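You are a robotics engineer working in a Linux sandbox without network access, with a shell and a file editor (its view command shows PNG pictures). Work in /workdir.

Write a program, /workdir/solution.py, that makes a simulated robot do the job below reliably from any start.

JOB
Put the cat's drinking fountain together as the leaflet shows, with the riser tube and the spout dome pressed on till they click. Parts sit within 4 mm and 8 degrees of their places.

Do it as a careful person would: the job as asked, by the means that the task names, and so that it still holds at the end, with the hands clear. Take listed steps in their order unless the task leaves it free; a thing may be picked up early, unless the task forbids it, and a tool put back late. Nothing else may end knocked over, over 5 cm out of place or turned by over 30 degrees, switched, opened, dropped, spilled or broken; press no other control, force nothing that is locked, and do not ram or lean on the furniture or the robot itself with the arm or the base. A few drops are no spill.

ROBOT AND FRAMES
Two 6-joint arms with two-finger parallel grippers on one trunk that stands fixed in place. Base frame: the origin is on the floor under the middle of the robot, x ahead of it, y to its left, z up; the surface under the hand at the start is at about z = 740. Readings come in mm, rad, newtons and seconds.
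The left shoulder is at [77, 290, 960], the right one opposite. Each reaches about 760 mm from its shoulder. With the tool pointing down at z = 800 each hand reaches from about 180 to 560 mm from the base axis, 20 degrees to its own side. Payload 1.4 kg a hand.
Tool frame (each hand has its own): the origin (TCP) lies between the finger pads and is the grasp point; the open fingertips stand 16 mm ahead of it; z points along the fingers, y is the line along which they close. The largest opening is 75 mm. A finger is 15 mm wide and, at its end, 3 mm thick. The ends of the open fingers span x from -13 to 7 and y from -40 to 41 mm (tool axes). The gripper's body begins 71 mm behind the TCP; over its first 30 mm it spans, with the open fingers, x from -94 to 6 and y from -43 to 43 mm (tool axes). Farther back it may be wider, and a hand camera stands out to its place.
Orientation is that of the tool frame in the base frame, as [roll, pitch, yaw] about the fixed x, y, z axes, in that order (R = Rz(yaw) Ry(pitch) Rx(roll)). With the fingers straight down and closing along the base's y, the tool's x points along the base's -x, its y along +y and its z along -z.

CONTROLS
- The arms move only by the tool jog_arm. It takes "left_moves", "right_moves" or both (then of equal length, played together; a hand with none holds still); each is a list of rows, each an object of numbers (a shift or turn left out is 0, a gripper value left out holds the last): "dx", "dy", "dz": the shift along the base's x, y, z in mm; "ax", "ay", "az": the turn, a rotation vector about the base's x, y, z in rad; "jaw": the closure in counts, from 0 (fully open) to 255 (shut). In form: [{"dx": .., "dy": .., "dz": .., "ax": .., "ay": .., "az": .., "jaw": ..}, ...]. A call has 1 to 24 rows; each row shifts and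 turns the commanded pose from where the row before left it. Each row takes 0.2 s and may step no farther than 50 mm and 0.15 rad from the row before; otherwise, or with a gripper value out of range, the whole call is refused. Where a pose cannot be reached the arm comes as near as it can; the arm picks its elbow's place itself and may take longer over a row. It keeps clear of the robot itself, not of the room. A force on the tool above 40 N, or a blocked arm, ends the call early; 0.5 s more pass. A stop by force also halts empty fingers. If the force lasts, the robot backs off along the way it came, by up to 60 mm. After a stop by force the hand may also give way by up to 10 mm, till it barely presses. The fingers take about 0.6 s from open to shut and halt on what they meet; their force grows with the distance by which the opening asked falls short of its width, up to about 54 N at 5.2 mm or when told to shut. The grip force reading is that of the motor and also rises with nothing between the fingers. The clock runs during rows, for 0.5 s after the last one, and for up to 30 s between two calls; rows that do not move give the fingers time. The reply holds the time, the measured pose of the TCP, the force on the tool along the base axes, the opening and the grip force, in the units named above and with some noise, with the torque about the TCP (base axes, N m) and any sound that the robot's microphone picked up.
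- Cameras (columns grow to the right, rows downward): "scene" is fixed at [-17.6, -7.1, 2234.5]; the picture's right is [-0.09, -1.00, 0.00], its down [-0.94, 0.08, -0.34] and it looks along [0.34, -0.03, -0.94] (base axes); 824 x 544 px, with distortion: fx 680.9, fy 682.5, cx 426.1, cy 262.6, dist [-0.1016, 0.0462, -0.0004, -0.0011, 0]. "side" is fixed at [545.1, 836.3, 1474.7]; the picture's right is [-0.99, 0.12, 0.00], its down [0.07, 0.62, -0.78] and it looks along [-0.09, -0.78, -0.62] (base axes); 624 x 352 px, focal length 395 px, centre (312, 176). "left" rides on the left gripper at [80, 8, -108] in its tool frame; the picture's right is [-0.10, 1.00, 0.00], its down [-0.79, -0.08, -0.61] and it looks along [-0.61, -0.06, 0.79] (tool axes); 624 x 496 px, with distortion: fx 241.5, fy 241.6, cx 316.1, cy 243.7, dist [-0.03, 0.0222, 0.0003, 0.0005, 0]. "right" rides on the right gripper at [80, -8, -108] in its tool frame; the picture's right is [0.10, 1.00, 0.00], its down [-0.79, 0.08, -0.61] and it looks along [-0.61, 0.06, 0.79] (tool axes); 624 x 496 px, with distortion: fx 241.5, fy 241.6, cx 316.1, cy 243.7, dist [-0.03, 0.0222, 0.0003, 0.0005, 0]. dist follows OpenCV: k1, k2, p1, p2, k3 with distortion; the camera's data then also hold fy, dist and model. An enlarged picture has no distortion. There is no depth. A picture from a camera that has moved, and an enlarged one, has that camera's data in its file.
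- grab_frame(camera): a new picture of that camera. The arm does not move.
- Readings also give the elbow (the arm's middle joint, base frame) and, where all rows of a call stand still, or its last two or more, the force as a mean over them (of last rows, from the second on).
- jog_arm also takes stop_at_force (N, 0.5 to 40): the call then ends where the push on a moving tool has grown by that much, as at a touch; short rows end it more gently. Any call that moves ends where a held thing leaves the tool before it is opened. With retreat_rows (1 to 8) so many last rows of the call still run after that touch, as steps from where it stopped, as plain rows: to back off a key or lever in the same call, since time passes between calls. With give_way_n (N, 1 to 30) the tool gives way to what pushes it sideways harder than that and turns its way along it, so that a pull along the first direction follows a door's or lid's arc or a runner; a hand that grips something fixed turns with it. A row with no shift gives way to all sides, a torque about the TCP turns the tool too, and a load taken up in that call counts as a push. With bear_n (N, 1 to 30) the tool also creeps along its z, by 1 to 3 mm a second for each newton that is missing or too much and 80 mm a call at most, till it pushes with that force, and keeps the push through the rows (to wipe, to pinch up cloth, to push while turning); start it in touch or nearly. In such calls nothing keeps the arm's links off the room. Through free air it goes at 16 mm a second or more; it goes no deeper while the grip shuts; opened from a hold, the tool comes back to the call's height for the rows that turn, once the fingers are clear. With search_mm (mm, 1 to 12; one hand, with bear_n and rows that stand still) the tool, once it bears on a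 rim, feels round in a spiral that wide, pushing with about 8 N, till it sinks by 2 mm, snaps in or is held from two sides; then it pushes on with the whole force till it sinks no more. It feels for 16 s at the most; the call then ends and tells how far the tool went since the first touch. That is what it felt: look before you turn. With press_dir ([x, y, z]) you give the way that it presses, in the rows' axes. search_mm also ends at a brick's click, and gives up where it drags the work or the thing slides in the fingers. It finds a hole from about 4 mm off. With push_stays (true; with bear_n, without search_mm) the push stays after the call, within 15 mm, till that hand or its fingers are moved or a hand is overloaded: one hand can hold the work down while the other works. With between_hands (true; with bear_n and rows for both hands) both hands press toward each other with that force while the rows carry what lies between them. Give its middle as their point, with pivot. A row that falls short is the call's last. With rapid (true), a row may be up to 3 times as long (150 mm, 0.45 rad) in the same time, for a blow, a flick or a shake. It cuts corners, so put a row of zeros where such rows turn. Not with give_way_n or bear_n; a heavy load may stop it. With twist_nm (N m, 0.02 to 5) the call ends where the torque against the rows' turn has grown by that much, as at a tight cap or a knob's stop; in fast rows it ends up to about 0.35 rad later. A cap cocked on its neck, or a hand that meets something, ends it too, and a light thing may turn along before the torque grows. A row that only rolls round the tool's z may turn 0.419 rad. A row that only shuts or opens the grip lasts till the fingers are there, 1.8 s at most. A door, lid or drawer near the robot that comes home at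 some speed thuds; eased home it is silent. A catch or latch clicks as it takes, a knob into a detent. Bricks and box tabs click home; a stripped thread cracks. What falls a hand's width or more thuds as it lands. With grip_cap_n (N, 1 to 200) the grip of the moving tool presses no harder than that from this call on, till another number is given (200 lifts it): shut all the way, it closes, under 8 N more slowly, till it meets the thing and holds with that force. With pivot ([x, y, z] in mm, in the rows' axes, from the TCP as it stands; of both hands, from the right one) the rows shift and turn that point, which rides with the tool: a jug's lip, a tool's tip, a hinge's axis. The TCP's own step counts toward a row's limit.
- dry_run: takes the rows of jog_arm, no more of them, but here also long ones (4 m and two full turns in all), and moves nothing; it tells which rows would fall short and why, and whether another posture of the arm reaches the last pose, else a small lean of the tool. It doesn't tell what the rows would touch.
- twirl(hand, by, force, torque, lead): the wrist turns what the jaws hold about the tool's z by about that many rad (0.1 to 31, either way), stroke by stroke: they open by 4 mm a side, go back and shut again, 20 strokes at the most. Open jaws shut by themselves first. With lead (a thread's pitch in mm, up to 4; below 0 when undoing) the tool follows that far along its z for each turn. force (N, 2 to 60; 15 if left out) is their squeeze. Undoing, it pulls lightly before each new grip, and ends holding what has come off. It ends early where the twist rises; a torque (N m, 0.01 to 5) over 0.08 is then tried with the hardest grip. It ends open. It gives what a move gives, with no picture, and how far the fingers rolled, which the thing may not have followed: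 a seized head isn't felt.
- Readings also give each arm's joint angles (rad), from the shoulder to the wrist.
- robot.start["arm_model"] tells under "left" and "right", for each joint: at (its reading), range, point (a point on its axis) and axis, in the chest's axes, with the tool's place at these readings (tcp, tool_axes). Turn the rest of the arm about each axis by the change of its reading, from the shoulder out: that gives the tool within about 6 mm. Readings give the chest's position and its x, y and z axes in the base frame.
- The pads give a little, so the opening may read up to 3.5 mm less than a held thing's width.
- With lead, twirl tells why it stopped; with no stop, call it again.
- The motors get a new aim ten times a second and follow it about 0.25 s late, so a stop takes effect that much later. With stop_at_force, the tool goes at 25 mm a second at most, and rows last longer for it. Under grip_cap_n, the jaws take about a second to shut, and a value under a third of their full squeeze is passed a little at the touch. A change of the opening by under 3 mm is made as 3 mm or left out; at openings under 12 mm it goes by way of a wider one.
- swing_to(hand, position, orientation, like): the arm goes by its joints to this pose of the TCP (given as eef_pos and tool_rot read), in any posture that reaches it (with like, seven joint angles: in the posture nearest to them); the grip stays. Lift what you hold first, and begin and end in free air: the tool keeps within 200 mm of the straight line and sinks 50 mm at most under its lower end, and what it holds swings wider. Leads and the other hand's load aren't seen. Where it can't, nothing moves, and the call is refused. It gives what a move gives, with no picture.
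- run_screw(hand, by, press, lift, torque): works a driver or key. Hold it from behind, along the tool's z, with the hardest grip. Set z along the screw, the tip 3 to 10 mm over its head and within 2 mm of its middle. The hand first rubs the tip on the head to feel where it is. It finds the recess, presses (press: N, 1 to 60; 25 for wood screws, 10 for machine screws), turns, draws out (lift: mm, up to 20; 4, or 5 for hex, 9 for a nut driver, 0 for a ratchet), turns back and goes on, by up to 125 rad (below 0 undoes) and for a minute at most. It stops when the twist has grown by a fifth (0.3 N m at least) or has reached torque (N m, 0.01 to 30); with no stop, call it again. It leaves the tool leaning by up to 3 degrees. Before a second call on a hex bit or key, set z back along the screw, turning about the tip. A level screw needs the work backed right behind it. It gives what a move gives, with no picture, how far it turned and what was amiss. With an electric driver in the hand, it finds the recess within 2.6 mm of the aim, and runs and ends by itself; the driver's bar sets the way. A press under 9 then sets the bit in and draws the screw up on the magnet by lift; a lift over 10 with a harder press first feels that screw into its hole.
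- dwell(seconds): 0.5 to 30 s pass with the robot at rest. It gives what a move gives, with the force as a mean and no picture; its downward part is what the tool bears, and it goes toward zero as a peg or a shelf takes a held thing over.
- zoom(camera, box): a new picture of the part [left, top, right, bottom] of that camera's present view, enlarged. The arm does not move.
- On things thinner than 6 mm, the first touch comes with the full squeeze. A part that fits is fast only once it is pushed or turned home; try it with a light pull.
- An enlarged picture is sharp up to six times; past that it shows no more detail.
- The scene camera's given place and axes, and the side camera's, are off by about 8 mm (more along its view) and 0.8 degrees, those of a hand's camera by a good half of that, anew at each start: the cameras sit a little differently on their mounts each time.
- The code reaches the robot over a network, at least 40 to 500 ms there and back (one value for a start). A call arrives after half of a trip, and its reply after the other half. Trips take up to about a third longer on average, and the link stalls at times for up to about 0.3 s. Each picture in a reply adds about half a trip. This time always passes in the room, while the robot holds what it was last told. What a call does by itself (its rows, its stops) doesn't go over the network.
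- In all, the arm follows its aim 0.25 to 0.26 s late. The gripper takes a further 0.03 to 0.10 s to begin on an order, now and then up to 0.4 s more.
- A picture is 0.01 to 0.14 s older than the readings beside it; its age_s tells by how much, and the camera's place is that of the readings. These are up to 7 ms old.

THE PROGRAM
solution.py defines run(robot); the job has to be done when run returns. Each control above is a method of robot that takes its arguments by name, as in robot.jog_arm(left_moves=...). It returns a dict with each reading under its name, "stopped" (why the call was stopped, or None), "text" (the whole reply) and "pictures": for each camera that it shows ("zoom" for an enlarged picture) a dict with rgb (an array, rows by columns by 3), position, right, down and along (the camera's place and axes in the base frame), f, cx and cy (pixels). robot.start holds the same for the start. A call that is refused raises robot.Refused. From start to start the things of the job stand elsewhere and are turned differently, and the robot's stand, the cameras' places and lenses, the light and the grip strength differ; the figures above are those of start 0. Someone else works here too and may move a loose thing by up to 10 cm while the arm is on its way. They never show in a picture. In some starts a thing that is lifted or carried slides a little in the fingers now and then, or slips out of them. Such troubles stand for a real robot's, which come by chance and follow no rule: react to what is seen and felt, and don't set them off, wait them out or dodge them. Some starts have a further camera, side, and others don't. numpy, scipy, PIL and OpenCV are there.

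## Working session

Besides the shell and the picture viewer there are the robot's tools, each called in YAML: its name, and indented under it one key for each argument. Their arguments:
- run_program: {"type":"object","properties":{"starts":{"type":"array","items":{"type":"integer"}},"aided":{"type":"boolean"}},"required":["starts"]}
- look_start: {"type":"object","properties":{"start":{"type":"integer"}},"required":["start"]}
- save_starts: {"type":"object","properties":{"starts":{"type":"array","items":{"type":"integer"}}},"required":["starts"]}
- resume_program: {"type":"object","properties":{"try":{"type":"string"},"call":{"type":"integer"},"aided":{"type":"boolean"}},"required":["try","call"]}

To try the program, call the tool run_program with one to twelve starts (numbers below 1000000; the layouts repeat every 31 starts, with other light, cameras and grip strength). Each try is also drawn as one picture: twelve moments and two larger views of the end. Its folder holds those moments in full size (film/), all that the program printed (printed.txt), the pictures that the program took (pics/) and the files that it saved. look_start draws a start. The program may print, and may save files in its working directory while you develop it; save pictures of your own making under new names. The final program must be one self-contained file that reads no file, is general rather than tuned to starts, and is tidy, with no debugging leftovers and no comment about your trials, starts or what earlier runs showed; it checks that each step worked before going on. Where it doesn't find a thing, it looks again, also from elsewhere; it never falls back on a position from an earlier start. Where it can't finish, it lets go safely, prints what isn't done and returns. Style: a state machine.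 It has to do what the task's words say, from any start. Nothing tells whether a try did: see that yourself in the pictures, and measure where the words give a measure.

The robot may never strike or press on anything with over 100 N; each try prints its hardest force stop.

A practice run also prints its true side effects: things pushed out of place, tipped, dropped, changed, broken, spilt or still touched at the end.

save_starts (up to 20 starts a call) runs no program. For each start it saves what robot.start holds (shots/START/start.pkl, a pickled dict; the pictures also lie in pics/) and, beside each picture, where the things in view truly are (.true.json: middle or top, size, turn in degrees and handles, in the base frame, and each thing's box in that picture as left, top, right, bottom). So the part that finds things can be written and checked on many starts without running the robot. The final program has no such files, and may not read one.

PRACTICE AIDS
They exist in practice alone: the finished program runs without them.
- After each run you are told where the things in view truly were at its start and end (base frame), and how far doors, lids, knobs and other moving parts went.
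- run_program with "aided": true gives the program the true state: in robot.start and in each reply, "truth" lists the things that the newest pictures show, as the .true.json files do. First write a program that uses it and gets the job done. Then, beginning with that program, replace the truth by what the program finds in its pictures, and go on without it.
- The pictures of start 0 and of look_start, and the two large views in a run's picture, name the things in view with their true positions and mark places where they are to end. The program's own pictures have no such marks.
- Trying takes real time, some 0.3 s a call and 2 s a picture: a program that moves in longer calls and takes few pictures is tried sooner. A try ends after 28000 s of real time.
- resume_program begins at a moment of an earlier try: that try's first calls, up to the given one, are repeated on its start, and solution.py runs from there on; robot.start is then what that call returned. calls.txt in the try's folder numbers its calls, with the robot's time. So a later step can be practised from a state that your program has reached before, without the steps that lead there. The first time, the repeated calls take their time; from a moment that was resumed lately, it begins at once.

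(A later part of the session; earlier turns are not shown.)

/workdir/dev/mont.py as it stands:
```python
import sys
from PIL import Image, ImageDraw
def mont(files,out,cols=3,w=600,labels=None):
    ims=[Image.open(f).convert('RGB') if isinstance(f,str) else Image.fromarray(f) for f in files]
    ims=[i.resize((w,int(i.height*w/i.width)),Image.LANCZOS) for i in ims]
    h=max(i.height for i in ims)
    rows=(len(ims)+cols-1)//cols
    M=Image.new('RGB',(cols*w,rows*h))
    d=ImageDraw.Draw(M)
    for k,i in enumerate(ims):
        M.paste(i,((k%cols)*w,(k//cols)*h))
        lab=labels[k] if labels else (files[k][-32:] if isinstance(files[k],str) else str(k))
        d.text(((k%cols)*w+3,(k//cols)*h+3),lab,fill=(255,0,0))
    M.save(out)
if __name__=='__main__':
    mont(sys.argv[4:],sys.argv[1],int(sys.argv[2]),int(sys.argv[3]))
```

```bash
cd /workdir; cat dev/p5_arm.py dev/p6_world.py
```

```text
# ---------------------------------------------------------------- the arms

UPPER, FORE, FORE_BEND, WRIST = 264.0, np.hypot(60, 245), np.arctan2(60, 245), 74.0
WRIST_TO_TCP = np.array([44.0, 0.0, 166.3])
JOINT_LOW = np.array([-2.0, -1.53, FORE_BEND + 0.12, -1.53, -1.53, -2.055])
JOINT_HIGH = np.array([2.0, 2.05, 3.05, 1.53, 1.53, 2.055])
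JOINT_PLAY = np.array([0.0045, 0.015, 0.0075, 0.009, 0.0105, 0.007])
JOINT_PACE = np.array([0.07, 0.07, 0.08, 0.08, 0.1, 0.12])
JOINT_STIFFNESS = np.array([70.0, 70.0, 70.0, 14.0, 14.0, 12.0]) * 1000


def forward(root, q):
    fore, hand = q[1] + q[2] - FORE_BEND, q[1] + q[2] + q[3]
    out = 20 + UPPER * np.sin(q[1]) + FORE * np.sin(fore) + WRIST * np.sin(hand)
    up = UPPER * np.cos(q[1]) + FORE * np.cos(fore) + WRIST * np.cos(hand)
    return (flat(*root, q[0]) @ shift(out, 0, up) @ turn('y', hand) @ turn('x', q[4]) @ turn('z', q[5])
            @ shift(*WRIST_TO_TCP))


def inverse(root, poses):
    """Joint angles for any array of tool poses; an arm that falls short is given as straight."""
    axes = poses[..., :3, :3]
    wrist = poses[..., :3, 3] - axes @ WRIST_TO_TCP - root
    swing = np.arctan2(wrist[..., 1], wrist[..., 0])
    c, s = np.cos(swing)[..., None], np.sin(swing)[..., None]
    ahead, aside = c * axes[..., 0, :] + s * axes[..., 1, :], c * axes[..., 1, :] - s * axes[..., 0, :]
    hand = np.arctan2(ahead[..., 2], axes[..., 2, 2]) % (2 * np.pi)
    out = np.hypot(wrist[..., 0], wrist[..., 1]) - 20 - WRIST * np.sin(hand)
    up = wrist[..., 2] - WRIST * np.cos(hand)
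    bend = np.arccos(np.clip((out ** 2 + up ** 2 - UPPER ** 2 - FORE ** 2) / (2 * UPPER * FORE), -1, 1))
    upper = np.arctan2(out, up) - np.arctan2(FORE * np.sin(bend), UPPER + FORE * np.cos(bend))
    return np.stack([swing, upper, bend + FORE_BEND, hand - upper - bend - FORE_BEND,
                     -np.arcsin(np.clip(aside[..., 2], -1, 1)), np.arctan2(aside[..., 0], aside[..., 1])], -1)


def joint_room(q):
    """How far (rad) the nearest joint is from its end; a nearly straight elbow counts as one."""
    return np.minimum(np.minimum(q - JOINT_LOW, JOINT_HIGH - q).min(-1), (q[..., 2] - FORE_BEND - 0.3) / 2)


def pointing(yaw, tilt=0.0):
    """The tool pointing down with its body toward yaw, the fingers swung that way by tilt."""
    return turn('z', yaw) @ turn('y', np.pi - tilt)


class Arm:
    """One arm. Poses given to it and by it are true ones: the readings put right by the error
    that the hand camera has shown. Commands make up for the play that friction gives each joint."""

    def __init__(self, robot, side):
        self.robot, self.side = robot, side
        self.sign = 1 if side == 'left' else -1
        self.root = np.array(robot.start['arm_model'][side]['point'][0], float) * (1, 1, 0)
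        self.root += robot.start['chest position']
        self.error = np.zeros(6)
        self.sag = np.zeros(6)
        self.travel = np.zeros(6)
        self.q = None
        self.note(robot.start)
        self.aim = self.read
        self.mount = inv(self.read) @ camera_pose(robot.start['pictures'][side])

    def note(self, reply):
        read = shift(*reply[self.side + '_eef_pos'])
        read[:3, :3] = Rotation.from_euler('xyz', reply[self.side + '_tool_rot']).as_matrix()
        self.set_reading(read)
        self.opening = reply[self.side + '_opening']
        self.force = np.array(reply[self.side + '_wrist_force'])
        self.reply = reply

    def set_reading(self, read):
        q = inverse(self.root, read)
        if self.q is not None:
            self.travel += np.abs(q - self.q)
        self.read, self.q = read, q

    def error_axes(self, swing):
        return np.kron(np.eye(2), turn('z', swing)[:3, :3])

    def true_pose(self, q):
        return nudge(forward(self.root, q), self.error_axes(q[0]) @ self.error)

    @property
    def pose(self):
        return nudge(self.read, self.error_axes(self.q[0]) @ self.error)

    def joints(self, poses):
        """The joint readings at which the tool truly stands at these poses."""
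        wrist = poses[..., :3, 3] - poses[..., :3, :3] @ WRIST_TO_TCP - self.root
        swing = np.arctan2(wrist[..., 1], wrist[..., 0])
        around = Rotation.from_rotvec(swing.reshape(-1, 1) * (0, 0, 1)).as_matrix().reshape(*swing.shape, 3, 3)
        undo = cv2.Rodrigues(-self.error[3:])[0]
        read = poses.copy()
        read[..., :3, :3] = around @ undo @ np.swapaxes(around, -1, -2) @ poses[..., :3, :3]
        read[..., :3, 3] -= around @ self.error[:3]
        return inverse(self.root, read)

    def send(self, aims, jaw=None, rest=0, **options):
        """Commands these poses, a row or more each. Returns why the arm stopped early, if it did."""
        rows, last = [], self.aim
        for aim in aims:
            step = between(last, aim)
            count = int(max(norm(step[:3]) / 48, norm(step[3:]) / 0.145)) + 1
            rows += [dict(zip(('dx', 'dy', 'dz', 'ax', 'ay', 'az'), (step / count).tolist()))] * count
            last = aim
        rows += [{'dx': 0.0}] * max(rest, not rows)
        if jaw is not None:
            rows[0] = dict(rows[0], jaw=int(round(np.clip(255 * (1 - jaw / WIDEST), 0, 255))))
        for first in range(0, len(rows), 24):
            self.note(self.robot.jog_arm(**{self.side + '_moves': rows[first:first + 24]}, **options))
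            if self.reply['stopped']:
                self.aim = self.read
                return self.reply['stopped']
        self.aim = last
        return None

    def command(self, path, **options):
        """Commands these joint angles as they are."""
        return self.send([forward(self.root, np.clip(q, JOINT_LOW - 0.004, JOINT_HIGH + 0.004)) for q in path],
                         **options)

    def follow(self, path, free=True, **options):
        """Moves through joint readings, one a row. In free air it learns how far the joints sag."""
        commands, last, way, before = [], self.q, np.zeros(6), self.q
        for q in path:
            moving = np.abs(q - last) > 0.002
            way = np.where(moving, np.sign(q - last), way)
            last = np.where(moving, q, last)
            commands.append(q + self.sag + way * JOINT_PLAY)
        stopped = self.command(commands, **options)
        if free and not stopped:
            lag = inverse(self.root, self.aim) - self.q - way * JOINT_PLAY
            self.sag += 0.45 * (np.abs(self.q - before) > 0.012) * np.clip(lag - self.sag, -0.02, 0.02)
        return stopped

    def line(self, target, pace, start=None):
        """Joint readings along the straight way to a true pose, gently begun and ended."""
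        start = self.pose if start is None else start
        step = between(start, target)
        count = int(max(norm(step[:3]) / pace, norm(step[3:]) / (0.004 * pace)) * 1.25) + 1
        return self.joints(np.array([nudge(start, step * k) for k in eased(count)]))

    def move(self, target, pace=12.0, **options):
        return self.follow(self.line(target, pace), **options)

    def relax(self, **options):
        """Takes all push off the joints, so that the hand stays where it is."""
        return self.command([self.q + self.sag], **options)

    def slopes(self, point):
        """How a point (tool's frame) and the tool's turn answer to each joint."""
        here = forward(self.root, self.q) @ shift(*point)
        return np.array([between(here, forward(self.root, self.q + 1e-4 * unit) @ shift(*point))
                         for unit in np.eye(6)]).T / 1e-4

    def miss(self, target, point=(0, 0, 0)):
        return between(self.pose @ shift(*point), target @ shift(*point))

    def lead_for(self, force, point):
        """How far the commands must lead the joints for that force (N) at a point of the tool."""
        return self.slopes(point)[:3].T @ force / JOINT_STIFFNESS

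    def last_leg(self, target, point):
        """The turns of shoulder and wrist that take a point of the tool to its target."""
        rows, joints = [0, 1, 2, 5], [1, 3, 4, 5]
        turns = np.zeros(6)
        turns[joints] = np.linalg.solve(self.slopes(point)[np.ix_(rows, joints)], self.miss(target, point)[rows])
        return turns

    def line_up(self, target, point, tries=6):
        """Turns the wrist alone, till the shoulder alone can take a point down to its target.
        Says whether the wrist had to turn."""
        way = np.zeros(6)
        for _ in range(tries):
            need = self.last_leg(target, point) * (0, 0, 0, 1, 1, 1)
            need *= np.abs(need) > (0, 0, 0, 0.0022, 0.003, 0.004)
            if not need.any():
                break
            lead = inverse(self.root, self.aim) - self.q
            start = np.where(np.sign(need) == way, lead, self.sag + 0.75 * np.sign(need) * JOINT_PLAY)
            way = np.where(need != 0, np.sign(need), way)
            self.command([self.q + np.where(need != 0, start + need, self.sag)])
        return way.any()

    def dip(self, target, point, depth):
        """Goes down by the shoulder alone through a target, and then straight on by depth."""
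        turn_down = np.eye(6)[1] * (max(self.last_leg(target, point)[1], 0) + 0.003)
        path = [self.q + turn_down * k for k in (0.3, 0.6, 0.85, 1, 1)]
        reached = self.true_pose(path[-1])
        return self.follow([*path, *self.line(shift(0, 0, -depth) @ reached, 3, reached)], free=False)

    def stir(self, point, radius, force):
        """Bears down with force and draws a spiral with a point of the tool, by the wrist."""
        wrist = np.linalg.inv(self.slopes(point)[:2, 3:5])
        middle = self.q + self.sag + self.lead_for(np.array([0, 0, -force]), point) + np.eye(6)[1] * JOINT_PLAY
        path = []
        for k in range(23):
            swing = np.array([np.cos(0.9 * k), np.sin(0.9 * k)])
            size = norm(wrist) * 0.7 * radius * (k + 1) / 23 + JOINT_PLAY[3:5] * (1 + 0.3 * force)
            path.append(middle + np.r_[0, 0, 0, swing * size, 0.012 * np.sin(0.55 * k)])
        return self.command([*path, middle])


def eased(count):
    """Fractions of a way, one a row, that start and end slowly."""
    speed = np.minimum(np.minimum(np.arange(1, count + 1), np.arange(count, 0, -1)), 2.5)
    return np.cumsum(speed) / speed.sum()


# ---------------------------------------------------------------- what is known of the room

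SIDES = ('left', 'right')
FRAMES = (*SIDES, 'left camera', 'right camera', 'scene camera', 'fingers', *SHAPES)
FIT_FLOOR = spread(0.12, 0.12)


def skew(v):
    return np.array([[0, -v[2], v[1]], [v[2], 0, -v[0]], [-v[1], v[0], 0]])


class World:
    """A Kalman filter over all poses. A frame's pose is kept in its parent's axes: a loose part's
    in the room's (parent None), a held part's in the tool's, a fitted part's in the tank's."""

    def __init__(self, robot):
        self.robot = robot
        self.arms = {side: Arm(robot, side) for side in SIDES}
        self.slot = {name: slice(6 * k, 6 * k + 6) for k, name in enumerate(FRAMES)}
        self.cov = np.zeros((6 * len(FRAMES),) * 2)
        self.parent, self.local = dict.fromkeys(SIDES), {}
        self.table = np.zeros((0, 2))
        for side, arm in self.arms.items():
            self.loosen(side, spread(5, 3))
            self.put(side + ' camera', side, arm.mount, spread(4.5, 0.5))
        self.put('scene camera', None, camera_pose(robot.start['pictures']['scene']), spread(10, 0.8))

    def things(self):
        return [name for name in SHAPES if name in self.local]

    def children(self, parent):
        return [name for name in self.things() if self.parent[name] == parent]

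    def pose(self, name):
        if name is None:
            return np.eye(4)
        if name in self.arms:
            return self.arms[name].pose
        return self.pose(self.parent[name]) @ self.local[name]

    def put(self, name, parent, local, cov):
        self.parent[name], self.local[name] = parent, local
        self.cov[self.slot[name]] = self.cov[:, self.slot[name]] = 0
        self.loosen(name, cov)

    def hand_over(self, name, parent, cov):
        self.put(name, parent, inv(self.pose(parent)) @ self.pose(name), cov)

    def loosen(self, name, cov):
        self.cov[self.slot[name], self.slot[name]] += cov

    def forget(self, name):
        self.local.pop(name, None)

    def slopes(self, name, point):
        """How a frame moves at this point of the room with each number of the state."""
        slopes = np.zeros((6, len(self.cov)))
        while name is not None:
            axes = turn('z', self.arms[name].q[0]) if name in self.arms else self.pose(self.parent[name])
            axes, lever = axes[:3, :3], point - self.pose(name)[:3, 3]
            slopes[:, self.slot[name]] = np.block([[axes, -skew(lever) @ axes], [0 * axes, axes]])
            name = self.parent[name]
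        return slopes

    def relative(self, name, other):
        """The slopes and the covariance of a frame's pose as seen from another."""
        point = self.pose(name)[:3, 3]
        slopes = self.slopes(name, point) - self.slopes(other, point)
        return slopes, slopes @ self.cov @ slopes.T + spread(0.02, 0.01)

    def learn(self, name, camera, fit):
        """Takes in a fit that was made with this filter's pose and covariance as its prior."""
        slopes, cov = self.relative(name, camera)
        pull = (fit.info + np.linalg.inv(cov)) @ between(self.pose(name), fit.pose)
        damp = np.linalg.inv(np.eye(6) + fit.info @ FIT_FLOOR)
        info, pull = damp @ fit.info, damp @ pull
        gain = self.cov @ slopes.T @ np.linalg.inv(np.eye(6) + info @ cov)
        step = gain @ pull
        self.cov -= gain @ info @ slopes @ self.cov
        self.cov = (self.cov + self.cov.T) / 2
        for side, arm in self.arms.items():
            arm.error += step[self.slot[side]]
        for frame in self.local:
            self.local[frame] = nudge(self.local[frame], step[self.slot[frame]])

    def age(self, side):
        """An arm's error changes as it travels, and by the backlash of its joints."""
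        arm = self.arms[side]
        way = norm(arm.travel * (400, 400, 300, 240, 170, 80))
        backlash = np.minimum(arm.travel[[4, 0, 1]] * (100, 300, 150), (0.4, 1.8, 0.7))
        self.loosen(side, spread(backlash + min(0.015 * way, 4), min(0.15 * backlash.max() + 0.004 * way, 1.5)))
        arm.travel = np.zeros(6)

    # ------------------------------------------------------------ pictures

    def pixels(self, source, points):
        """Where points of the room show in the plain picture of 'left', 'right' or 'scene'."""
        lens = self.robot.start['pictures'][source]
        seen = apply(inv(self.pose(source + ' camera')), points)
        rays = np.clip(seen[:, :2] / np.maximum(seen[:, 2:], 1), -1.5, 1.5)
        square = (rays ** 2).sum(1, keepdims=True)
        bend = lens.get('dist', (0, 0))
        return rays * (1 + bend[0] * square + bend[1] * square ** 2) * lens['f'] + (lens['cx'], lens['cy'])

    def view(self, source, points, margin):
        """An enlarged picture of these points and margin mm around them."""
        lens = self.robot.start['pictures'][source]
        size = np.array(lens['rgb'].shape[1::-1])
        pixels = self.pixels(source, points)
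        border = margin * lens['f'] / norm(points - self.pose(source + ' camera')[:3, 3]).min()
        low, high = np.clip(pixels.min(0) - border, 0, size), np.clip(pixels.max(0) + border, 0, size)
        half = size / 2 * max(((high - low) / size).max(), 1 / 6)
        middle = np.clip((low + high) / 2, half, size - half)
        box = np.r_[middle - half, middle + half].round().astype(int).tolist()
        picture = self.robot.zoom(camera=source, box=box)['pictures']['zoom']
        if source in self.arms:
            arm = self.arms[source]
            arm.set_reading(camera_pose(picture) @ inv(arm.mount))
            self.age(source)
        return View(picture, self.pose(source + ' camera'))

    def corners(self, names):
        return np.concatenate([apply(self.pose(name), SHAPES[name].corners) for name in names])

    def screen(self, name, source, view):
        """The triangles that may hide a thing."""
        pixels = view.project(self.corners([name]))
        low, high = pixels.min(0) - 40, pixels.max(0) + 40
        faces = [np.zeros((0, 3, 3))]
        for other in self.things():
            pixels = view.project(self.corners([other]))
            if other != name and (pixels.max(0) > low).all() and (pixels.min(0) < high).all():
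                faces.append(apply(self.pose(other), SHAPES[other].faces))
        if source in self.arms:
            faces.append(apply(self.pose(source), hand_faces(self.arms[source].opening)))
        return np.concatenate(faces)

    def measure(self, name, source, view, least=0.4):
        """Fits a thing in a view, and learns from the fit if it is a good one."""
        camera = source + ' camera'
        view.pose = self.pose(camera)
        cov = self.relative(name, camera)[1]
        fit = locate(view, SHAPES[name], self.pose(name), cov, self.screen(name, source, view))
        if fit.match >= least:
            self.learn(name, camera, fit)
        return fit

    def look(self, source, *names, least=0.4):
        """One picture of the named things. Says for each whether it was found."""
        if source in self.arms:
            self.age(source)
        doubt = max(np.trace(self.relative(name, source + ' camera')[1][:3, :3]) for name in names)
        view = self.view(source, self.corners(names), 5 + 2 * np.sqrt(doubt))
        return [self.measure(name, source, view, least).match >= least for name in names]

    def calibrate(self, side):
        """Finds how the hand's camera sits, from where the fingers show. Gives the match."""
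        arm, camera = self.arms[side], side + ' camera'
        shape = Shape(finger_solids(arm.opening), (), (-0.6, -0.3, -0.1), 2.0)
        shape.shade[:] = 0
        view = self.view(side, apply(arm.pose, shape.corners[shape.corners[:, 2] > -45]), 12)
        self.put('fingers', side, np.eye(4), spread(0.05, 0.05))
        fit = locate(view, shape, arm.pose, self.relative('fingers', camera)[1], apply(arm.pose, HAND_BODY))
        if fit.match > 0.35:
            self.learn('fingers', camera, fit)
        return fit.match
```

```bash
cd /workdir; cat dev/p7_plan.py; cat dev/h.py dev/dbg.py dev/dbg2.py dev/lay.py
```

```text
# ---------------------------------------------------------------- room for the hand

MARGINS = np.array([0, 1, 2, 3, 5, 8, 12, 20])


class Relief:
    """A height map of things (shape, pose) that stand on a floor, grown by several margins."""

    def __init__(self, members, floor=TABLE, low=(0, -800), size=(1100, 1600)):
        self.floor, self.low = floor, np.array(low)
        heights = np.zeros(size, np.uint8)
        faces = np.concatenate([np.zeros((0, 3, 3))] + [apply(pose, shape.faces) for shape, pose in members])
        faces = faces[np.cross(faces[:, 1] - faces[:, 0], faces[:, 2] - faces[:, 0])[:, 2] > 0.01]
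        tops = np.clip(faces[..., 2].max(1) - floor, 0, 255).round()
        for k in np.argsort(tops):
            corners = ((faces[k, :, 1::-1] - self.low[::-1]) * 16).round().astype(np.int32)
            cv2.fillConvexPoly(heights, corners, tops[k], shift=4)
        layers = [heights]
        for grow in np.diff(MARGINS):
            layers.append(cv2.dilate(layers[-1], cv2.getStructuringElement(cv2.MORPH_ELLIPSE, (2 * grow + 1,) * 2)))
        self.layers = np.stack(layers, -1)

    def cells(self, points):
        index = np.clip((points[..., :2] - self.low + 0.5).astype(int), 0, np.array(self.layers.shape[:2]) - 1)
        return self.layers[index[..., 0], index[..., 1]]

    def is_bare(self, points):
        """Whether nothing stands within the widest margin of sets of points (..., n, 3)."""
        return (self.cells(points)[..., -1] == 0).all(-1)

    def needed_lift(self, points, margin):
        """How far sets of points (..., n, 3) must rise to be clear by that margin."""
        heights = self.cells(points)[..., np.searchsorted(MARGINS, margin)]
        return (heights + self.floor + margin - points[..., 2]).max(-1)

    def clearance(self, points):
        """The widest of the margins that sets of points (..., n, 3) keep; -1 if they touch."""
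        room = points[..., 2:] - self.floor
        clear = (self.cells(points) + MARGINS * 0.7 <= room).all(-2)
        return np.r_[-1, MARGINS][clear.sum(-1)]


def hand_points(opening):
    """Points on those sides of the hand that may meet something, in the tool's frame."""
    points = []
    for z in (16, 12, 8, 3, -2, -8, -14, -20, -27, -34, -41, -48, -55, -62):
        x0, x1, y0, y1 = (np.interp(z, FINGER[:, 0], FINGER[:, k]) for k in range(1, 5))
        for x in np.linspace(x0, x1, 3 if z > -10 else 5):
            points += [(x, side * (opening / 2 + y), z) for side in (1, -1) for y in (y0, y1)]
    points += [(x, y, -60) for x in np.linspace(-98, 8, 12) for y in np.linspace(-46, 46, 9)]
    points += [(x, y, z) for x in (-98, 8) for y in (-46, 0, 46) for z in (-80, -100)]
    points += [(x, y, -114) for x in range(0, 80, 10) for y in (-12, 12)]
    for middle, radius in (((89, 0, -120), 22), ((-44, 0, -166), 50), ((-44, 0, -215), 45)):
        points += list(middle + radius * np.vstack([np.eye(3), -np.eye(3)]))
    return np.array(points, float)


def carried(poses, points):
    """Sets of points (..., n, 3) put into the room by poses (..., 4, 4)."""
    return points @ np.swapaxes(poses[..., :3, :3], -1, -2) + poses[..., None, :3, 3]


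def underside(shape, step=9.0):
    """Points that cover a shape's footprint, at its lowest level."""
    low, high = shape.corners.min(0), shape.corners.max(0)
    x, y = (np.linspace(low[k], high[k], int((high[k] - low[k]) / step) + 2) for k in range(2))
    return np.array([(a, b, 0.0) for a in x for b in y])


# ---------------------------------------------------------------- grips

TILTS = (-15, 0, 12, 24, 36, 48)


def grip_pose(middle, yaw, offset, tilt):
    """The tool's pose with its pads at middle; a tilted finger reaches no deeper than an upright one."""
    deeper = 8 * np.cos(tilt) + max(7 * np.sin(tilt), -3.6 * np.sin(tilt)) - 8
    return flat(*middle, yaw) @ shift(offset, 0, deeper) @ pointing(0, tilt) @ shift(2, 0, -8)


def grips(*holds):
    """Ways to hold a part: the tool's pose in the part's frame, the width held, and a cost."""
    return [(grip_pose(middle, rad(yaw), offset, rad(tilt)), width, abs(offset) / 25 + ((tilt - 8) / 30) ** 2)
            for middle, yaws, width, offsets in holds for yaw in yaws for offset in offsets for tilt in TILTS]


ROUND = range(0, 360, 15)
GRIPS = {
    'tank': grips(*[((0, y, 72), (0, 180), 3, (0,)) for y in (-73.5, 73.5)],
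                  *[((x, 0, 72), (90, 270), 3, (0,)) for x in (-83.5, 83.5)]),
    'pump': grips(((0, 0, 22), (90, 270), 44, (0, -6)), ((0, 0, 22), (0, 180), 36, (0,))),
    'foam': grips(((0, 0, 20), (90,), 44, (0, -4)), ((0, 0, 20), (0,), 22, (0,))),
    'cover': grips(((0, 0, 27), (90, 270), 58, (0, -12))),
    'riser': grips(((0, 0, 68), (0,), 16, (0,))),
    'deck': grips(((0, AXIS_Y, 14.5), ROUND, 28, (0,))),
    'filter': grips(((0, 0, 16), (0,), 46, (0, -12))),
    'plate': grips(((0, AXIS_Y, 20), ROUND, 32, (0,))),
    'dome': grips(((0, 0, 20.5), (0,), 50, (0,))),
}
# Into how many equal turns about its axis a part looks and fits the same.
SYMMETRY = {'foam': 2, 'filter': 2, 'riser': 24, 'dome': 24}

# ---------------------------------------------------------------- planning

SHELF_EDGE, SHELF_TOP = 140.0, 960.0
LEG_COST = 4.0
OPEN_TO_TAKE, OPEN_TO_LEAVE = 20.0, 9.0


def reach_cost(arm, tools):
    """What it costs an arm to work at tool poses and above them; infinite where it can't."""
    room = np.minimum(joint_room(arm.joints(tools)), joint_room(arm.joints(shift(0, 0, 60) @ tools)))
    return np.where(room > 0.07, 2.5 * np.maximum(1 - room / 0.3, 0) ** 2, np.inf)


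class Room:
    """The free space as it is known, without one thing and what is in it."""

    def __init__(self, world, without=None):
        self.world = world
        names = [name for name in world.things() if without is None or without not in (name, world.parent[name])]
        self.relief = Relief([(SHAPES[name], world.pose(name)) for name in names])
        self.left, self.right = max(world.table[:, 1].max(), 420) + 30, min(world.table[:, 1].min(), -420) - 30

    def clearance(self, points):
        shelf = ((points[..., 0] < SHELF_EDGE) & (points[..., 2] < SHELF_TOP)).any(-1)
        return np.where(shelf, -1, self.relief.clearance(points))

    def astray(self, points):
        """A cost for going sideways past all known things, where a wall may stand."""
        beyond = np.maximum(points[..., 1].max(-1) - self.left, self.right - points[..., 1].min(-1))
        return (np.maximum(beyond, 0) / 25) ** 2

    def cost(self, points):
        clear = self.clearance(points)
        return np.where(clear >= 2, np.maximum(3 / np.maximum(clear, 1) - 0.3, 0), np.inf) + self.astray(points)

    def spots(self, name):
        """Poses at which a part would stand free on the table."""
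        yaws = np.arange(0, 2 * np.pi / SYMMETRY.get(name, 1) - 0.01, rad(15))
        poses = np.array([flat(x, y, TABLE, yaw) for x in range(250, 640, 25) for y in range(-400, 401, 25)
                          for yaw in yaws])
        planes = ConvexHull(self.world.table).equations
        outline = carried(poses, underside(SHAPES[name], 999))
        poses = poses[(outline[..., :2] @ planes[:, :2].T + planes[:, 2] < 0).all((1, 2))]
        return poses[self.relief.is_bare(carried(poses, underside(SHAPES[name], 15)))]

    def way(self, arm, target, points):
        """Joint readings, a row each, of a clear way to a pose; None if there is none."""
        best, goal = (np.inf, None), arm.joints(target)
        low = min(arm.pose[2, 3], target[2, 3])
        for pull, rise in itertools.product((0, 60, 140), (0, 40, 80, 120, 170, 230)):
            stops = [arm.q, raised(arm, arm.pose, low + rise, pull), raised(arm, target, low + rise, pull), goal]
            if any(q is None for q in stops):
                continue
            path = np.concatenate([a + np.outer(eased(int(np.abs((b - a) / JOINT_PACE).max()) + 2), b - a)
                                   for a, b in zip(stops, stops[1:]) if np.abs(b - a).max() > 1e-3] or [[goal]])
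            swept = carried(np.array([arm.true_pose(q) for q in path]), points)
            clear = self.clearance(swept)
            ends = np.minimum(norm(swept - swept[0]).max(-1), norm(swept - swept[-1]).max(-1))
            wanted = np.minimum(20, min(clear[0], clear[-1]) + ends / 4)
            cost = 0.02 * len(path) + np.maximum(wanted - clear, 0).max() + self.astray(swept).max()
            if cost < best[0] and not ((clear < 0) & (ends > 30)).any():
                best = cost, path
        return best[1]


def raised(arm, pose, level, pull):
    """The joints for a pose lifted to a level and drawn toward the shoulder by pull, or as needed."""
    inward = arm.root[:2] - pose[:2, 3]
    poses = [shift(*inward / norm(inward) * way, max(level - pose[2, 3], 0)) @ pose
             for way in range(pull, pull + 150, 10) if way == 0 or norm(inward) - way > 220]
    return next((q for q in map(arm.joints, poses) if joint_room(q) > 0.0), None)


class Planner:
    """Finds how to bring a part to a goal: at once, or with stops on the table to change the grip
    or the hand. Costs are kept by pose, arm, turn of the part's symmetry and grip."""

    def __init__(self, world, name):
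        self.world, self.name, self.room = world, name, Room(world, name)
        self.holder = world.parent[name] if world.parent[name] in SIDES else None
        own = [(inv(world.local[name]), world.arms[self.holder].opening, 0)] if self.holder else []
        self.grips, self.widths, self.costs = (np.array(column) for column in zip(*GRIPS[name], *own))
        count = SYMMETRY.get(name, 1)
        self.turns = np.array([turn('z', 2 * np.pi * k / count) for k in range(count)])
        self.tools = self.turns[:, None] @ self.grips

    def hands(self, spare):
        points = {width: hand_points(min(width + spare, WIDEST)) for width in set(self.widths)}
        return np.array([points[width] for width in self.widths])

    def rough(self, poses, wanted=True):
        """Costs of reach alone."""
        wanted = np.broadcast_to(wanted, self.tools.shape[:2])
        costs = np.full((len(poses), 2, *wanted.shape), np.inf)
        for k, arm in enumerate(self.world.arms.values()):
            costs[:, k, wanted] = reach_cost(arm, poses[:, None] @ self.tools[wanted])
        return costs + self.costs / 2

    def exact(self, pose, spare=OPEN_TO_TAKE):
        return self.rough(pose[None])[0] + self.room.cost(carried(pose @ self.tools, self.hands(spare)))

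    def view_cost(self):
        """A tray hides the tank from the camera unless the camera is on the collar's side."""
        if self.name not in ('deck', 'plate'):
            return 0.0
        aside = np.abs(np.arctan2(self.tools[..., 1, 1], -self.tools[..., 0, 1]))
        return np.where(aside < rad(62), 2.0 * aside ** 2, np.inf)

    def fitting(self):
        """Costs of the grips inside the tank, wherever that stands."""
        before = list(PLACES)[:list(PLACES).index(self.name)]
        members = [(SHAPES['tank'], np.eye(4))] + [(SHAPES[name], PLACES[name]) for name in before]
        points = carried(PLACES[self.name] @ self.tools, self.hands(OPEN_TO_LEAVE))
        clear = Relief(members, 0, (-250, -250), (500, 500)).clearance(points)
        return np.where(clear >= 2, np.maximum(3 / np.maximum(clear, 1) - 0.3, 0), np.inf) + self.view_cost()

    def route(self, goal):
        """The first leg of the best route as (side, grip, width, target), and whether it ends at the goal."""
        start = self.world.pose(self.name)
        poses = np.array([start, goal])
        costs = np.array([self.exact(start), self.exact(goal, OPEN_TO_LEAVE) + self.view_cost()])
        if self.holder:
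            costs[0] = np.inf
            costs[0, SIDES.index(self.holder), 0, -1] = 0
        if costs.min(2).sum(0).min() > LEG_COST + 1:
            spots = thinned(self.room.spots(self.name), 700)
            poses, costs = np.concatenate([poses, spots]), np.concatenate([costs, self.rough(spots)])
        checked = {0, 1}
        while True:
            legs = cheapest(costs.min(2))
            unchecked = {node for node, _, _ in legs} - checked
            if not unchecked:
                break
            for node in unchecked:
                costs[node] = self.exact(poses[node])
            checked |= unchecked
        if not legs:
            return None
        node, arm, grip = legs[0]
        first, last = (self.turns[costs[k, arm, :, grip].argmin()] for k in (0, node))
        return Leg(SIDES[arm], first @ self.grips[grip], self.widths[grip], poses[node] @ last @ inv(first), node == 1)


Leg = collections.namedtuple('Leg', 'side grip width target final')


def thinned(poses, most):
    return poses[np.random.default_rng(0).permutation(len(poses))[:most]]


def cheapest(costs):
    """Legs (pose, arm, grip) from pose 0 to pose 1, given each pose's cost with each arm and grip."""
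    to_go = np.full(len(costs), np.inf)
    to_go[1] = 0
    stages = [to_go]
    for _ in range(2):
        held = (costs + to_go[:, None, None]).min(0)
        to_go = np.minimum(to_go, (costs + held).min((1, 2)) + LEG_COST)
        to_go[0] = np.inf
        stages.append(to_go)
    legs, node = [], 0
    for to_go in stages[::-1]:
        total = costs[node] + costs + to_go[:, None, None]
        if node != 1 and np.isfinite(total.min()):
            legs.append(np.unravel_index(total.argmin(), total.shape))
            node = legs[-1][0]
    return legs


def best_tank_pose(world, names):
    """Where the tank should stand so that these parts go in most easily; None if it does already."""
    mover = Planner(world, 'tank')
    poses = np.concatenate([[world.pose('tank')], thinned(mover.room.spots('tank'), 900)])
    take = mover.exact(poses[0])
    total = np.minimum((take + mover.rough(poses)).min((1, 2, 3)), take.min() + LEG_COST + 2) + LEG_COST
    total[0] = 0
    for name in names:
        planner = Planner(world, name)
        take, inside = planner.exact(world.pose(name)).min(1), planner.fitting()
        fit = (planner.rough(poses @ PLACES[name], np.isfinite(inside)) + inside).min(2)
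        same_hand = (take.min(1) + fit.min(2)).min(1) + LEG_COST + 1
        other_hand = min(take.min(), 9) + fit.min((1, 2)) + 2.5 * LEG_COST
        total += np.minimum.reduce([(take + fit).min((1, 2)), same_hand, other_hand, np.full(len(poses), 99)])
    return poses[total.argmin()] if total.argmin() else None


exec(open('/workdir/dev/dbg.py').read().replace('__file__',"'/workdir/dev/dbg.py'"))
def rpose(r,h):
    T=shift(*r[h+'_eef_pos']);T[:3,:3]=Rotation.from_euler('xyz',r[h+'_tool_rot']).as_matrix();return T
import os,pickle,glob,json
from PIL import Image
D=os.path.dirname(os.path.abspath(__file__))
for _f in sorted(glob.glob(D+'/p[0-9]*.py')): exec(compile(open(_f).read(),_f,'exec'))
import sys; sys.path.insert(0,D)
from mont import mont
np.set_printoptions(precision=2,suppress=True,linewidth=170)
SHORT={'fountain tank':'tank','fountain pump':'pump','foam block':'foam','pump cover':'cover','filter deck':'deck','carbon filter':'filter','drinking plate':'plate','riser tube':'riser','spout dome':'dome','drying stand':'stand','leaflet':'leaflet'}
def tpose(t): return flat(t['centre'][0],t['centre'][1],t['foot_top_z'][0],rad(t['yaw']))
def overlay(view,items,screen=None,img=None,k=1):
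    im=view.rgb.copy() if img is None else img
    if k!=1: im=cv2.resize(im,None,fx=k,fy=k,interpolation=cv2.INTER_CUBIC)
    for n,(sh,T) in enumerate(items):
        sc=[apply(o[1],o[0].faces) for m,o in enumerate(items) if m!=n]+([screen] if screen is not None else [])
        e=Edges(view,sh,T,np.concatenate(sc) if sc else None,5000)
        for u in (e.place(T)[0]+0.5)*k-0.5: cv2.circle(im,tuple(np.round(u*16).astype(int)),14,[(255,0,255),(255,0,0),(0,255,0),(0,255,255)][n%4],-1,cv2.LINE_AA,4)
    return im
def rectify(view,T,z,hx,hy,k=5,at=(0,0),grid=10):
    X,Y=np.meshgrid(np.arange(-hx,hx,1/k)+at[0],-np.arange(-hy,hy,1/k)+at[1])
    u=view.project(apply(T,np.dstack([X,Y,np.full(X.shape,z)]))).astype(np.float32)
    im=cv2.remap(view.rgb,u[...,0],u[...,1],cv2.INTER_CUBIC)
    for gx in range(-200,201,grid):
        for gy in range(-200,201,grid):
            c=(int((gx-at[0]+hx)*k),int((hy-gy+at[1])*k));cv2.circle(im,c,2 if gx==0 or gy==0 else 1,(255,0,0),-1)
    return im
"""Dev harness: logging of looks with overlays."""
import time
LOG=open('log.txt','w') if os.path.exists('../../dev') else sys.stdout
def log(*a):
    print(*a,file=LOG);LOG.flush()
def fmt(v): return np.array2string(np.r_[v[:3],deg(v[3:])],precision=1,floatmode='fixed',separator=' ')
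TRUTH={}
class Spy:
    def __init__(s,robot): s._r=robot;s.start=robot.start;s.Refused=robot.Refused;s.n=0;s.take(robot.start);s.t=0
    def take(s,r):
        for t in r.get('truth') or []: TRUTH[SHORT.get(t['name'],t['name'])]=t
        s.t=r.get('time',0) or getattr(s,'t',0)
    def __getattr__(s,k):
        f=getattr(s._r,k)
        def g(**kw):
            s.n+=1;r=f(**kw);s.take(r)
            if k=='jog_arm':
                tx=r['text'];extra=[l for l in tx.split('\n') if not re.match(r'^(time|left_|right_|chest)',l)]
                o={a:b for a,b in kw.items() if not a.endswith('moves')}
                h='left' if 'left_moves' in kw else 'right'
                if o or r['stopped'] or re.search('ound|click|thud',tx): log('  #%d'%s.n,h,o,'F',r[h+'_wrist_force'],'op',r[h+'_opening'],'|',' '.join(extra)[:400])
            return r
        return g
import re
_measure=World.measure
def measure(self,name,source,view,least=0.4):
    view.pose=self.pose(source+' camera');prior=self.pose(name);sd=np.sqrt(np.diag(self.relative(name,source+' camera')[1]))
    scr=self.screen(name,source,view);t0=time.time();cam=view.pose
    fit=_measure(self,name,source,view,least)
    n=getattr(self.robot,'n',0)
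    log('  #%d see %s %s m=%.2f sh=%.2f d=%s sd=%s %.1fs'%(n,source,name,fit.match,fit.share,fmt(between(prior,fit.pose)),fmt(sd),time.time()-t0))
    view.pose=cam
    view.dbg=overlay(view,[(SHAPES[name],fit.pose)],scr,getattr(view,'dbg',None))
    os.makedirs('ov',exist_ok=True);Image.fromarray(view.dbg).save('ov/%03d.jpg'%n,quality=88)
    pickle.dump((name,source,cam,prior,self.relative(name,source+' camera')[1],sd,scr.astype(np.float32),fit.pose,view.focal,view.centre),open('ov/%03d_%s.pkl'%(n,name),'wb'))
    return fit
World.measure=measure
import json,pickle,numpy as np,glob
for s in range(20):
    st=pickle.load(open(f'shots/{s}/start.pkl','rb'))
    T={}
    for f in glob.glob(f'shots/{s}/pics/*.true.json'):
        for t in json.load(open(f))['things']: T[t['name']]=t
    print(s,'cams',{k:(np.round(v['position']).tolist(),round(v['f'])) for k,v in st['pictures'].items() if k in('scene','side')},'L',st['left_eef_pos'],'R',st['right_eef_pos'],'chest',st['chest position'], st['chest axes'][0])
    print('    ',' '.join(f"{n.split()[-1]}({t['centre'][0]:.0f},{t['centre'][1]:.0f},{t['foot_top_z'][0]:.0f}|{t['yaw']:.0f})" for n,t in sorted(T.items())))
    if s==0: sz={n:t['size'] for n,t in T.items()}
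    for n,t in T.items():
        if t['size']!=sz.get(n): print('   SIZE',n,t['size'])
```

View /workdir/start0/pics/000_scene.png

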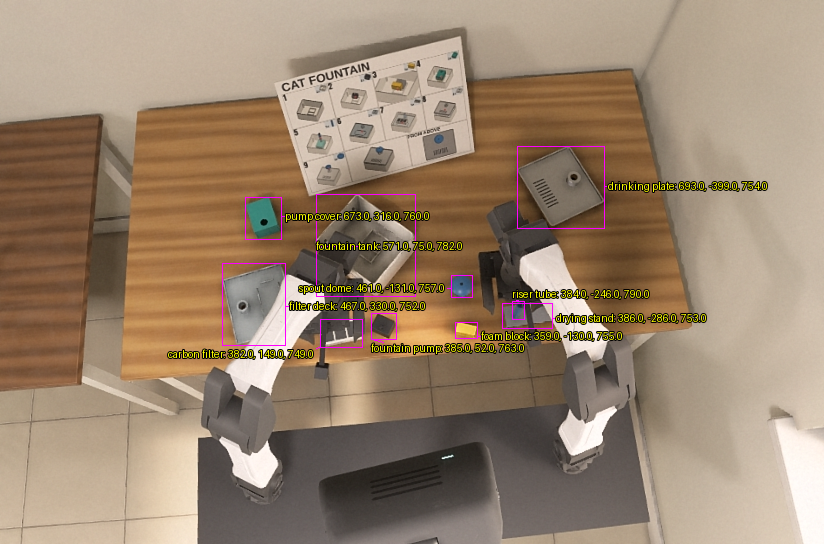

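```bash
cd /workdir; python dev/lay.py | grep -v cams | cut -c1-400; python - <<'E'
import json
d=json.load(open('/workdir/shots/18/pics/000_scene.true.json'))
for t in d['things']: print(t)
E
```

```text
     filter(382,149,740|-83) plate(693,-399,740|-159) stand(386,-286,740|-86) deck(467,330,740|12) block(359,-130,740|-108) pump(385,52,740|60) tank(571,75,740|-133) cover(673,316,740|105) tube(384,-246,748|-86) dome(461,-131,740|174)
     filter(311,465,740|156) plate(578,-257,740|-23) stand(392,-244,740|-86) deck(492,451,740|105) block(485,-5,740|-71) pump(401,134,740|-84) tank(556,135,740|-83) cover(578,-79,740|-127) tube(389,-204,748|-86) dome(350,-392,740|1)
     filter(440,381,740|-33) plate(606,-109,740|47) stand(377,-85,740|-90) deck(564,537,740|-21) block(448,-57,740|128) pump(539,318,740|-91) tank(476,165,740|134) cover(666,325,740|35) tube(377,-45,748|-90) dome(559,-284,740|-97)
     filter(282,459,740|44) plate(479,-203,740|-122) stand(292,-269,740|-117) deck(463,494,740|-143) block(239,74,740|-39) pump(257,218,740|101) tank(473,61,740|55) leaflet(726,-22,740|-90) cover(390,252,740|160) tube(310,-233,748|-117) dome(267,-147,740|162)
   SIZE leaflet [420.0, 193.0, 265.0]
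     filter(417,277,740|65) plate(671,-119,740|23) stand(440,-135,740|-78) deck(472,518,740|18) block(614,52,740|125) pump(658,232,740|-137) tank(469,126,740|-179) cover(541,271,740|-112) tube(431,-96,748|-78) dome(499,-190,725|-162)
     filter(378,393,740|-73) plate(722,-290,740|-33) stand(451,-268,740|-97) deck(520,329,740|-172) block(580,183,740|-119) pump(417,499,740|-24) tank(592,33,740|85) cover(420,88,740|-9) tube(456,-229,748|-97) dome(425,-127,740|71)
     filter(378,571,740|-174) plate(619,-219,740|106) stand(398,-252,740|-111) deck(531,376,740|155) block(416,215,740|-98) pump(282,197,740|-6) tank(408,69,740|176) cover(337,427,740|165) tube(412,-215,748|-111) dome(309,-207,740|87)
     filter(419,467,740|19) plate(681,-278,740|168) stand(373,-304,740|-92) deck(501,308,740|109) block(517,-128,740|129) pump(369,82,740|84) tank(516,81,740|-107) cover(336,358,740|-111) tube(375,-264,748|-92) dome(415,-78,740|-74)
     filter(303,206,740|-129) plate(500,-366,740|80) stand(316,-378,740|-74) deck(439,379,740|156) block(417,-212,740|-41) pump(263,392,740|23) tank(424,-28,740|-100) cover(466,135,740|74) tube(305,-340,748|-74) dome(285,-54,740|128)
     filter(247,141,740|-148) plate(496,-133,740|-176) stand(247,-242,740|-70) deck(354,409,740|-96) block(232,-76,740|75) pump(308,273,740|126) tank(465,95,740|-31) leaflet(705,126,740|-90) cover(442,263,740|5) tube(234,-205,748|-70) dome(342,-237,740|-159)
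   SIZE leaflet [420.0, 193.0, 265.0]
     filter(544,409,740|75) plate(578,-227,740|173) stand(326,-155,740|-122) deck(345,473,740|2) block(353,102,740|74) pump(263,177,740|112) tank(485,60,740|171) cover(526,205,740|-63) tube(347,-121,748|-122) dome(374,-330,740|-150)
     filter(298,254,740|131) plate(530,-381,740|135) stand(308,-383,740|-60) deck(511,372,740|-55) block(335,5,740|31) pump(468,0,740|-155) tank(480,-133,740|9) cover(466,175,740|1) tube(288,-348,748|-60) dome(315,-253,740|-172)
     filter(307,432,740|52) plate(540,-260,740|-166) stand(380,-158,740|-93) deck(498,476,740|165) block(400,209,740|-39) pump(304,81,740|-69) tank(489,59,740|-153) cover(515,266,740|-136) tube(382,-118,748|-93) dome(354,-307,740|-105)
     filter(364,-129,740|-108) plate(542,-331,740|5) stand(365,-336,740|-96) deck(449,291,740|-3) block(443,-165,740|89) pump(349,131,740|89) tank(521,-35,740|11) cover(642,207,740|-121) tube(369,-296,748|-96) dome(477,-457,740|-89)
     filter(464,235,740|50) plate(601,-401,740|164) stand(376,-336,740|-121) deck(655,321,740|128) block(334,-119,740|95) pump(322,33,740|7) tank(483,32,740|60) cover(333,239,740|-158) tube(396,-301,748|-121) dome(434,-137,740|49)
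     filter(454,339,740|-23) plate(582,-426,740|-19) stand(393,-340,740|-72) deck(582,152,740|174) block(431,28,740|-50) pump(680,-61,740|-146) tank(506,-109,740|-164) cover(410,187,740|-115) tube(381,-302,748|-72) dome(411,-466,740|-58)
     filter(372,444,740|-92) plate(558,-169,740|96) stand(335,-274,740|-86) deck(675,430,740|93) block(435,-174,740|-2) pump(387,184,740|-126) tank(479,51,740|173) cover(535,205,740|120) tube(332,-234,748|-86) dome(422,-330,740|85)
     filter(348,220,740|-19) plate(524,-197,740|-5) stand(385,-267,740|-96) deck(568,243,740|-3) block(378,16,740|-24) pump(588,387,740|65) tank(582,53,740|1) cover(395,114,740|58) tube(389,-227,748|-96) dome(302,-251,740|-66)
     filter(256,244,740|-164) plate(450,-341,740|-62) stand(240,-294,740|-114) deck(420,402,740|-125) block(401,217,740|-34) pump(263,89,740|64) tank(418,46,740|-6) cover(507,228,740|-149) tube(256,-257,748|-114) dome(414,-118,740|105)
     filter(369,453,740|-77) plate(490,-230,740|-19) stand(281,-257,740|-127) deck(516,202,740|171) block(388,145,740|-98) pump(321,228,740|-158) tank(459,16,740|4) cover(279,-20,740|-93) tube(305,-225,748|-127) dome(265,-313,748|-107)
{'name': 'fountain tank', 'centre': [418.0, 46.0, 782.0], 'size': [170.0, 150.0, 85.0], 'yaw': -6.0, 'tilt': 0, 'foot_top_z': [740.0, 825.0], 'box': [417, 209, 514, 314]}
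{'name': 'fountain pump', 'centre': [263.0, 89.0, 763.0], 'size': [44.0, 36.0, 46.0], 'yaw': 64.0, 'tilt': 0, 'foot_top_z': [740.0, 786.0], 'box': [436, 187, 457, 208]}
{'name': 'foam block', 'centre': [401.0, 217.0, 755.0], 'size': [44.0, 22.0, 30.0], 'yaw': -34.0, 'tilt': 0, 'foot_top_z': [740.0, 770.0], 'box': [519, 212, 532, 235]}
{'name': 'pump cover', 'centre': [507.0, 228.0, 760.0], 'size': [58.0, 76.0, 40.0], 'yaw': -149.0, 'tilt': 0, 'foot_top_z': [740.0, 780.0], 'box': [534, 238, 577, 284]}
{'name': 'filter deck', 'centre': [420.0, 402.0, 752.0], 'size': [161.0, 141.0, 24.0], 'yaw': -125.0, 'tilt': 0, 'foot_top_z': [740.0, 764.0], 'box': [562, 163, 634, 228]}
{'name': 'carbon filter', 'centre': [256.0, 244.0, 749.0], 'size': [90.0, 46.0, 18.0], 'yaw': -164.0, 'tilt': 0, 'foot_top_z': [740.0, 758.0], 'box': [482, 146, 524, 187]}
{'name': 'drinking plate', 'centre': [450.0, -341.0, 754.0], 'size': [170.0, 150.0, 27.0], 'yaw': -62.0, 'tilt': 0, 'foot_top_z': [740.0, 767.0], 'box': [260, 313, 363, 418]}
{'name': 'riser tube', 'centre': [256.0, -257.0, 790.0], 'size': [16.0, 16.0, 85.0], 'yaw': -114.0, 'tilt': 0, 'foot_top_z': [748.0, 833.0], 'box': [296, 254, 310, 272]}
{'name': 'spout dome', 'centre': [414.0, -118.0, 757.0], 'size': [50.0, 50.0, 34.0], 'yaw': 105.0, 'tilt': 0, 'foot_top_z': [740.0, 774.0], 'box': [385, 287, 409, 311]}
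{'name': 'drying stand', 'centre': [240.0, -294.0, 753.0], 'size': [130.0, 50.0, 26.0], 'yaw': -114.0, 'tilt': 0, 'foot_top_z': [740.0, 766.0], 'box': [259, 256, 319, 284]}
```

```bash
cd /workdir; cat solution.py | head -60; ls runs; ls shots/18/pics
```

```text
exec(open('/workdir/dev/h.py').read())
def run(robot):
    a=Arm(robot,'right');L=[]
    for yaw,tilt in((30,0),(-50,0),(30,25)):
        T=shift(330,-150,900)@pointing(rad(yaw),rad(tilt));a.move(T,jaw=0);a.move(shift(0,0,-130)@T)
        for k in range(14):
            a.move(shift(0,0,-130-2.5*k)@T)
            if a.force[2]>5: break
        q=inverse(a.root,a.aim)
        for d in(0,10,10,10,10,10,-10,-10,-10,-10,-10):
            q[1]+=d/1000;st=a.send([forward(a.root,q)],rest=3);r=a.reply
            L.append((yaw,q.copy(),a.q.copy(),np.r_[r['right_mean force'],r['right_torque']],a.read[:3,3].copy()))
            if st: break
        a.move(T)
    pickle.dump((a.root,L),open('log.pkl','wb'))
001_start0
003_start18
004_start18
004_start5
005_start18
006_start6
007_start6
008_start18
009_start15
010_start12
010_start18
011_start18
012_start18
013_start18
014_start18
000_left.json
000_left.png
000_left.true.json
000_right.json
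000_right.png
000_right.true.json
000_scene.json
000_scene.png
000_scene.true.json
000_side.json
000_side.png
000_side.true.json
```

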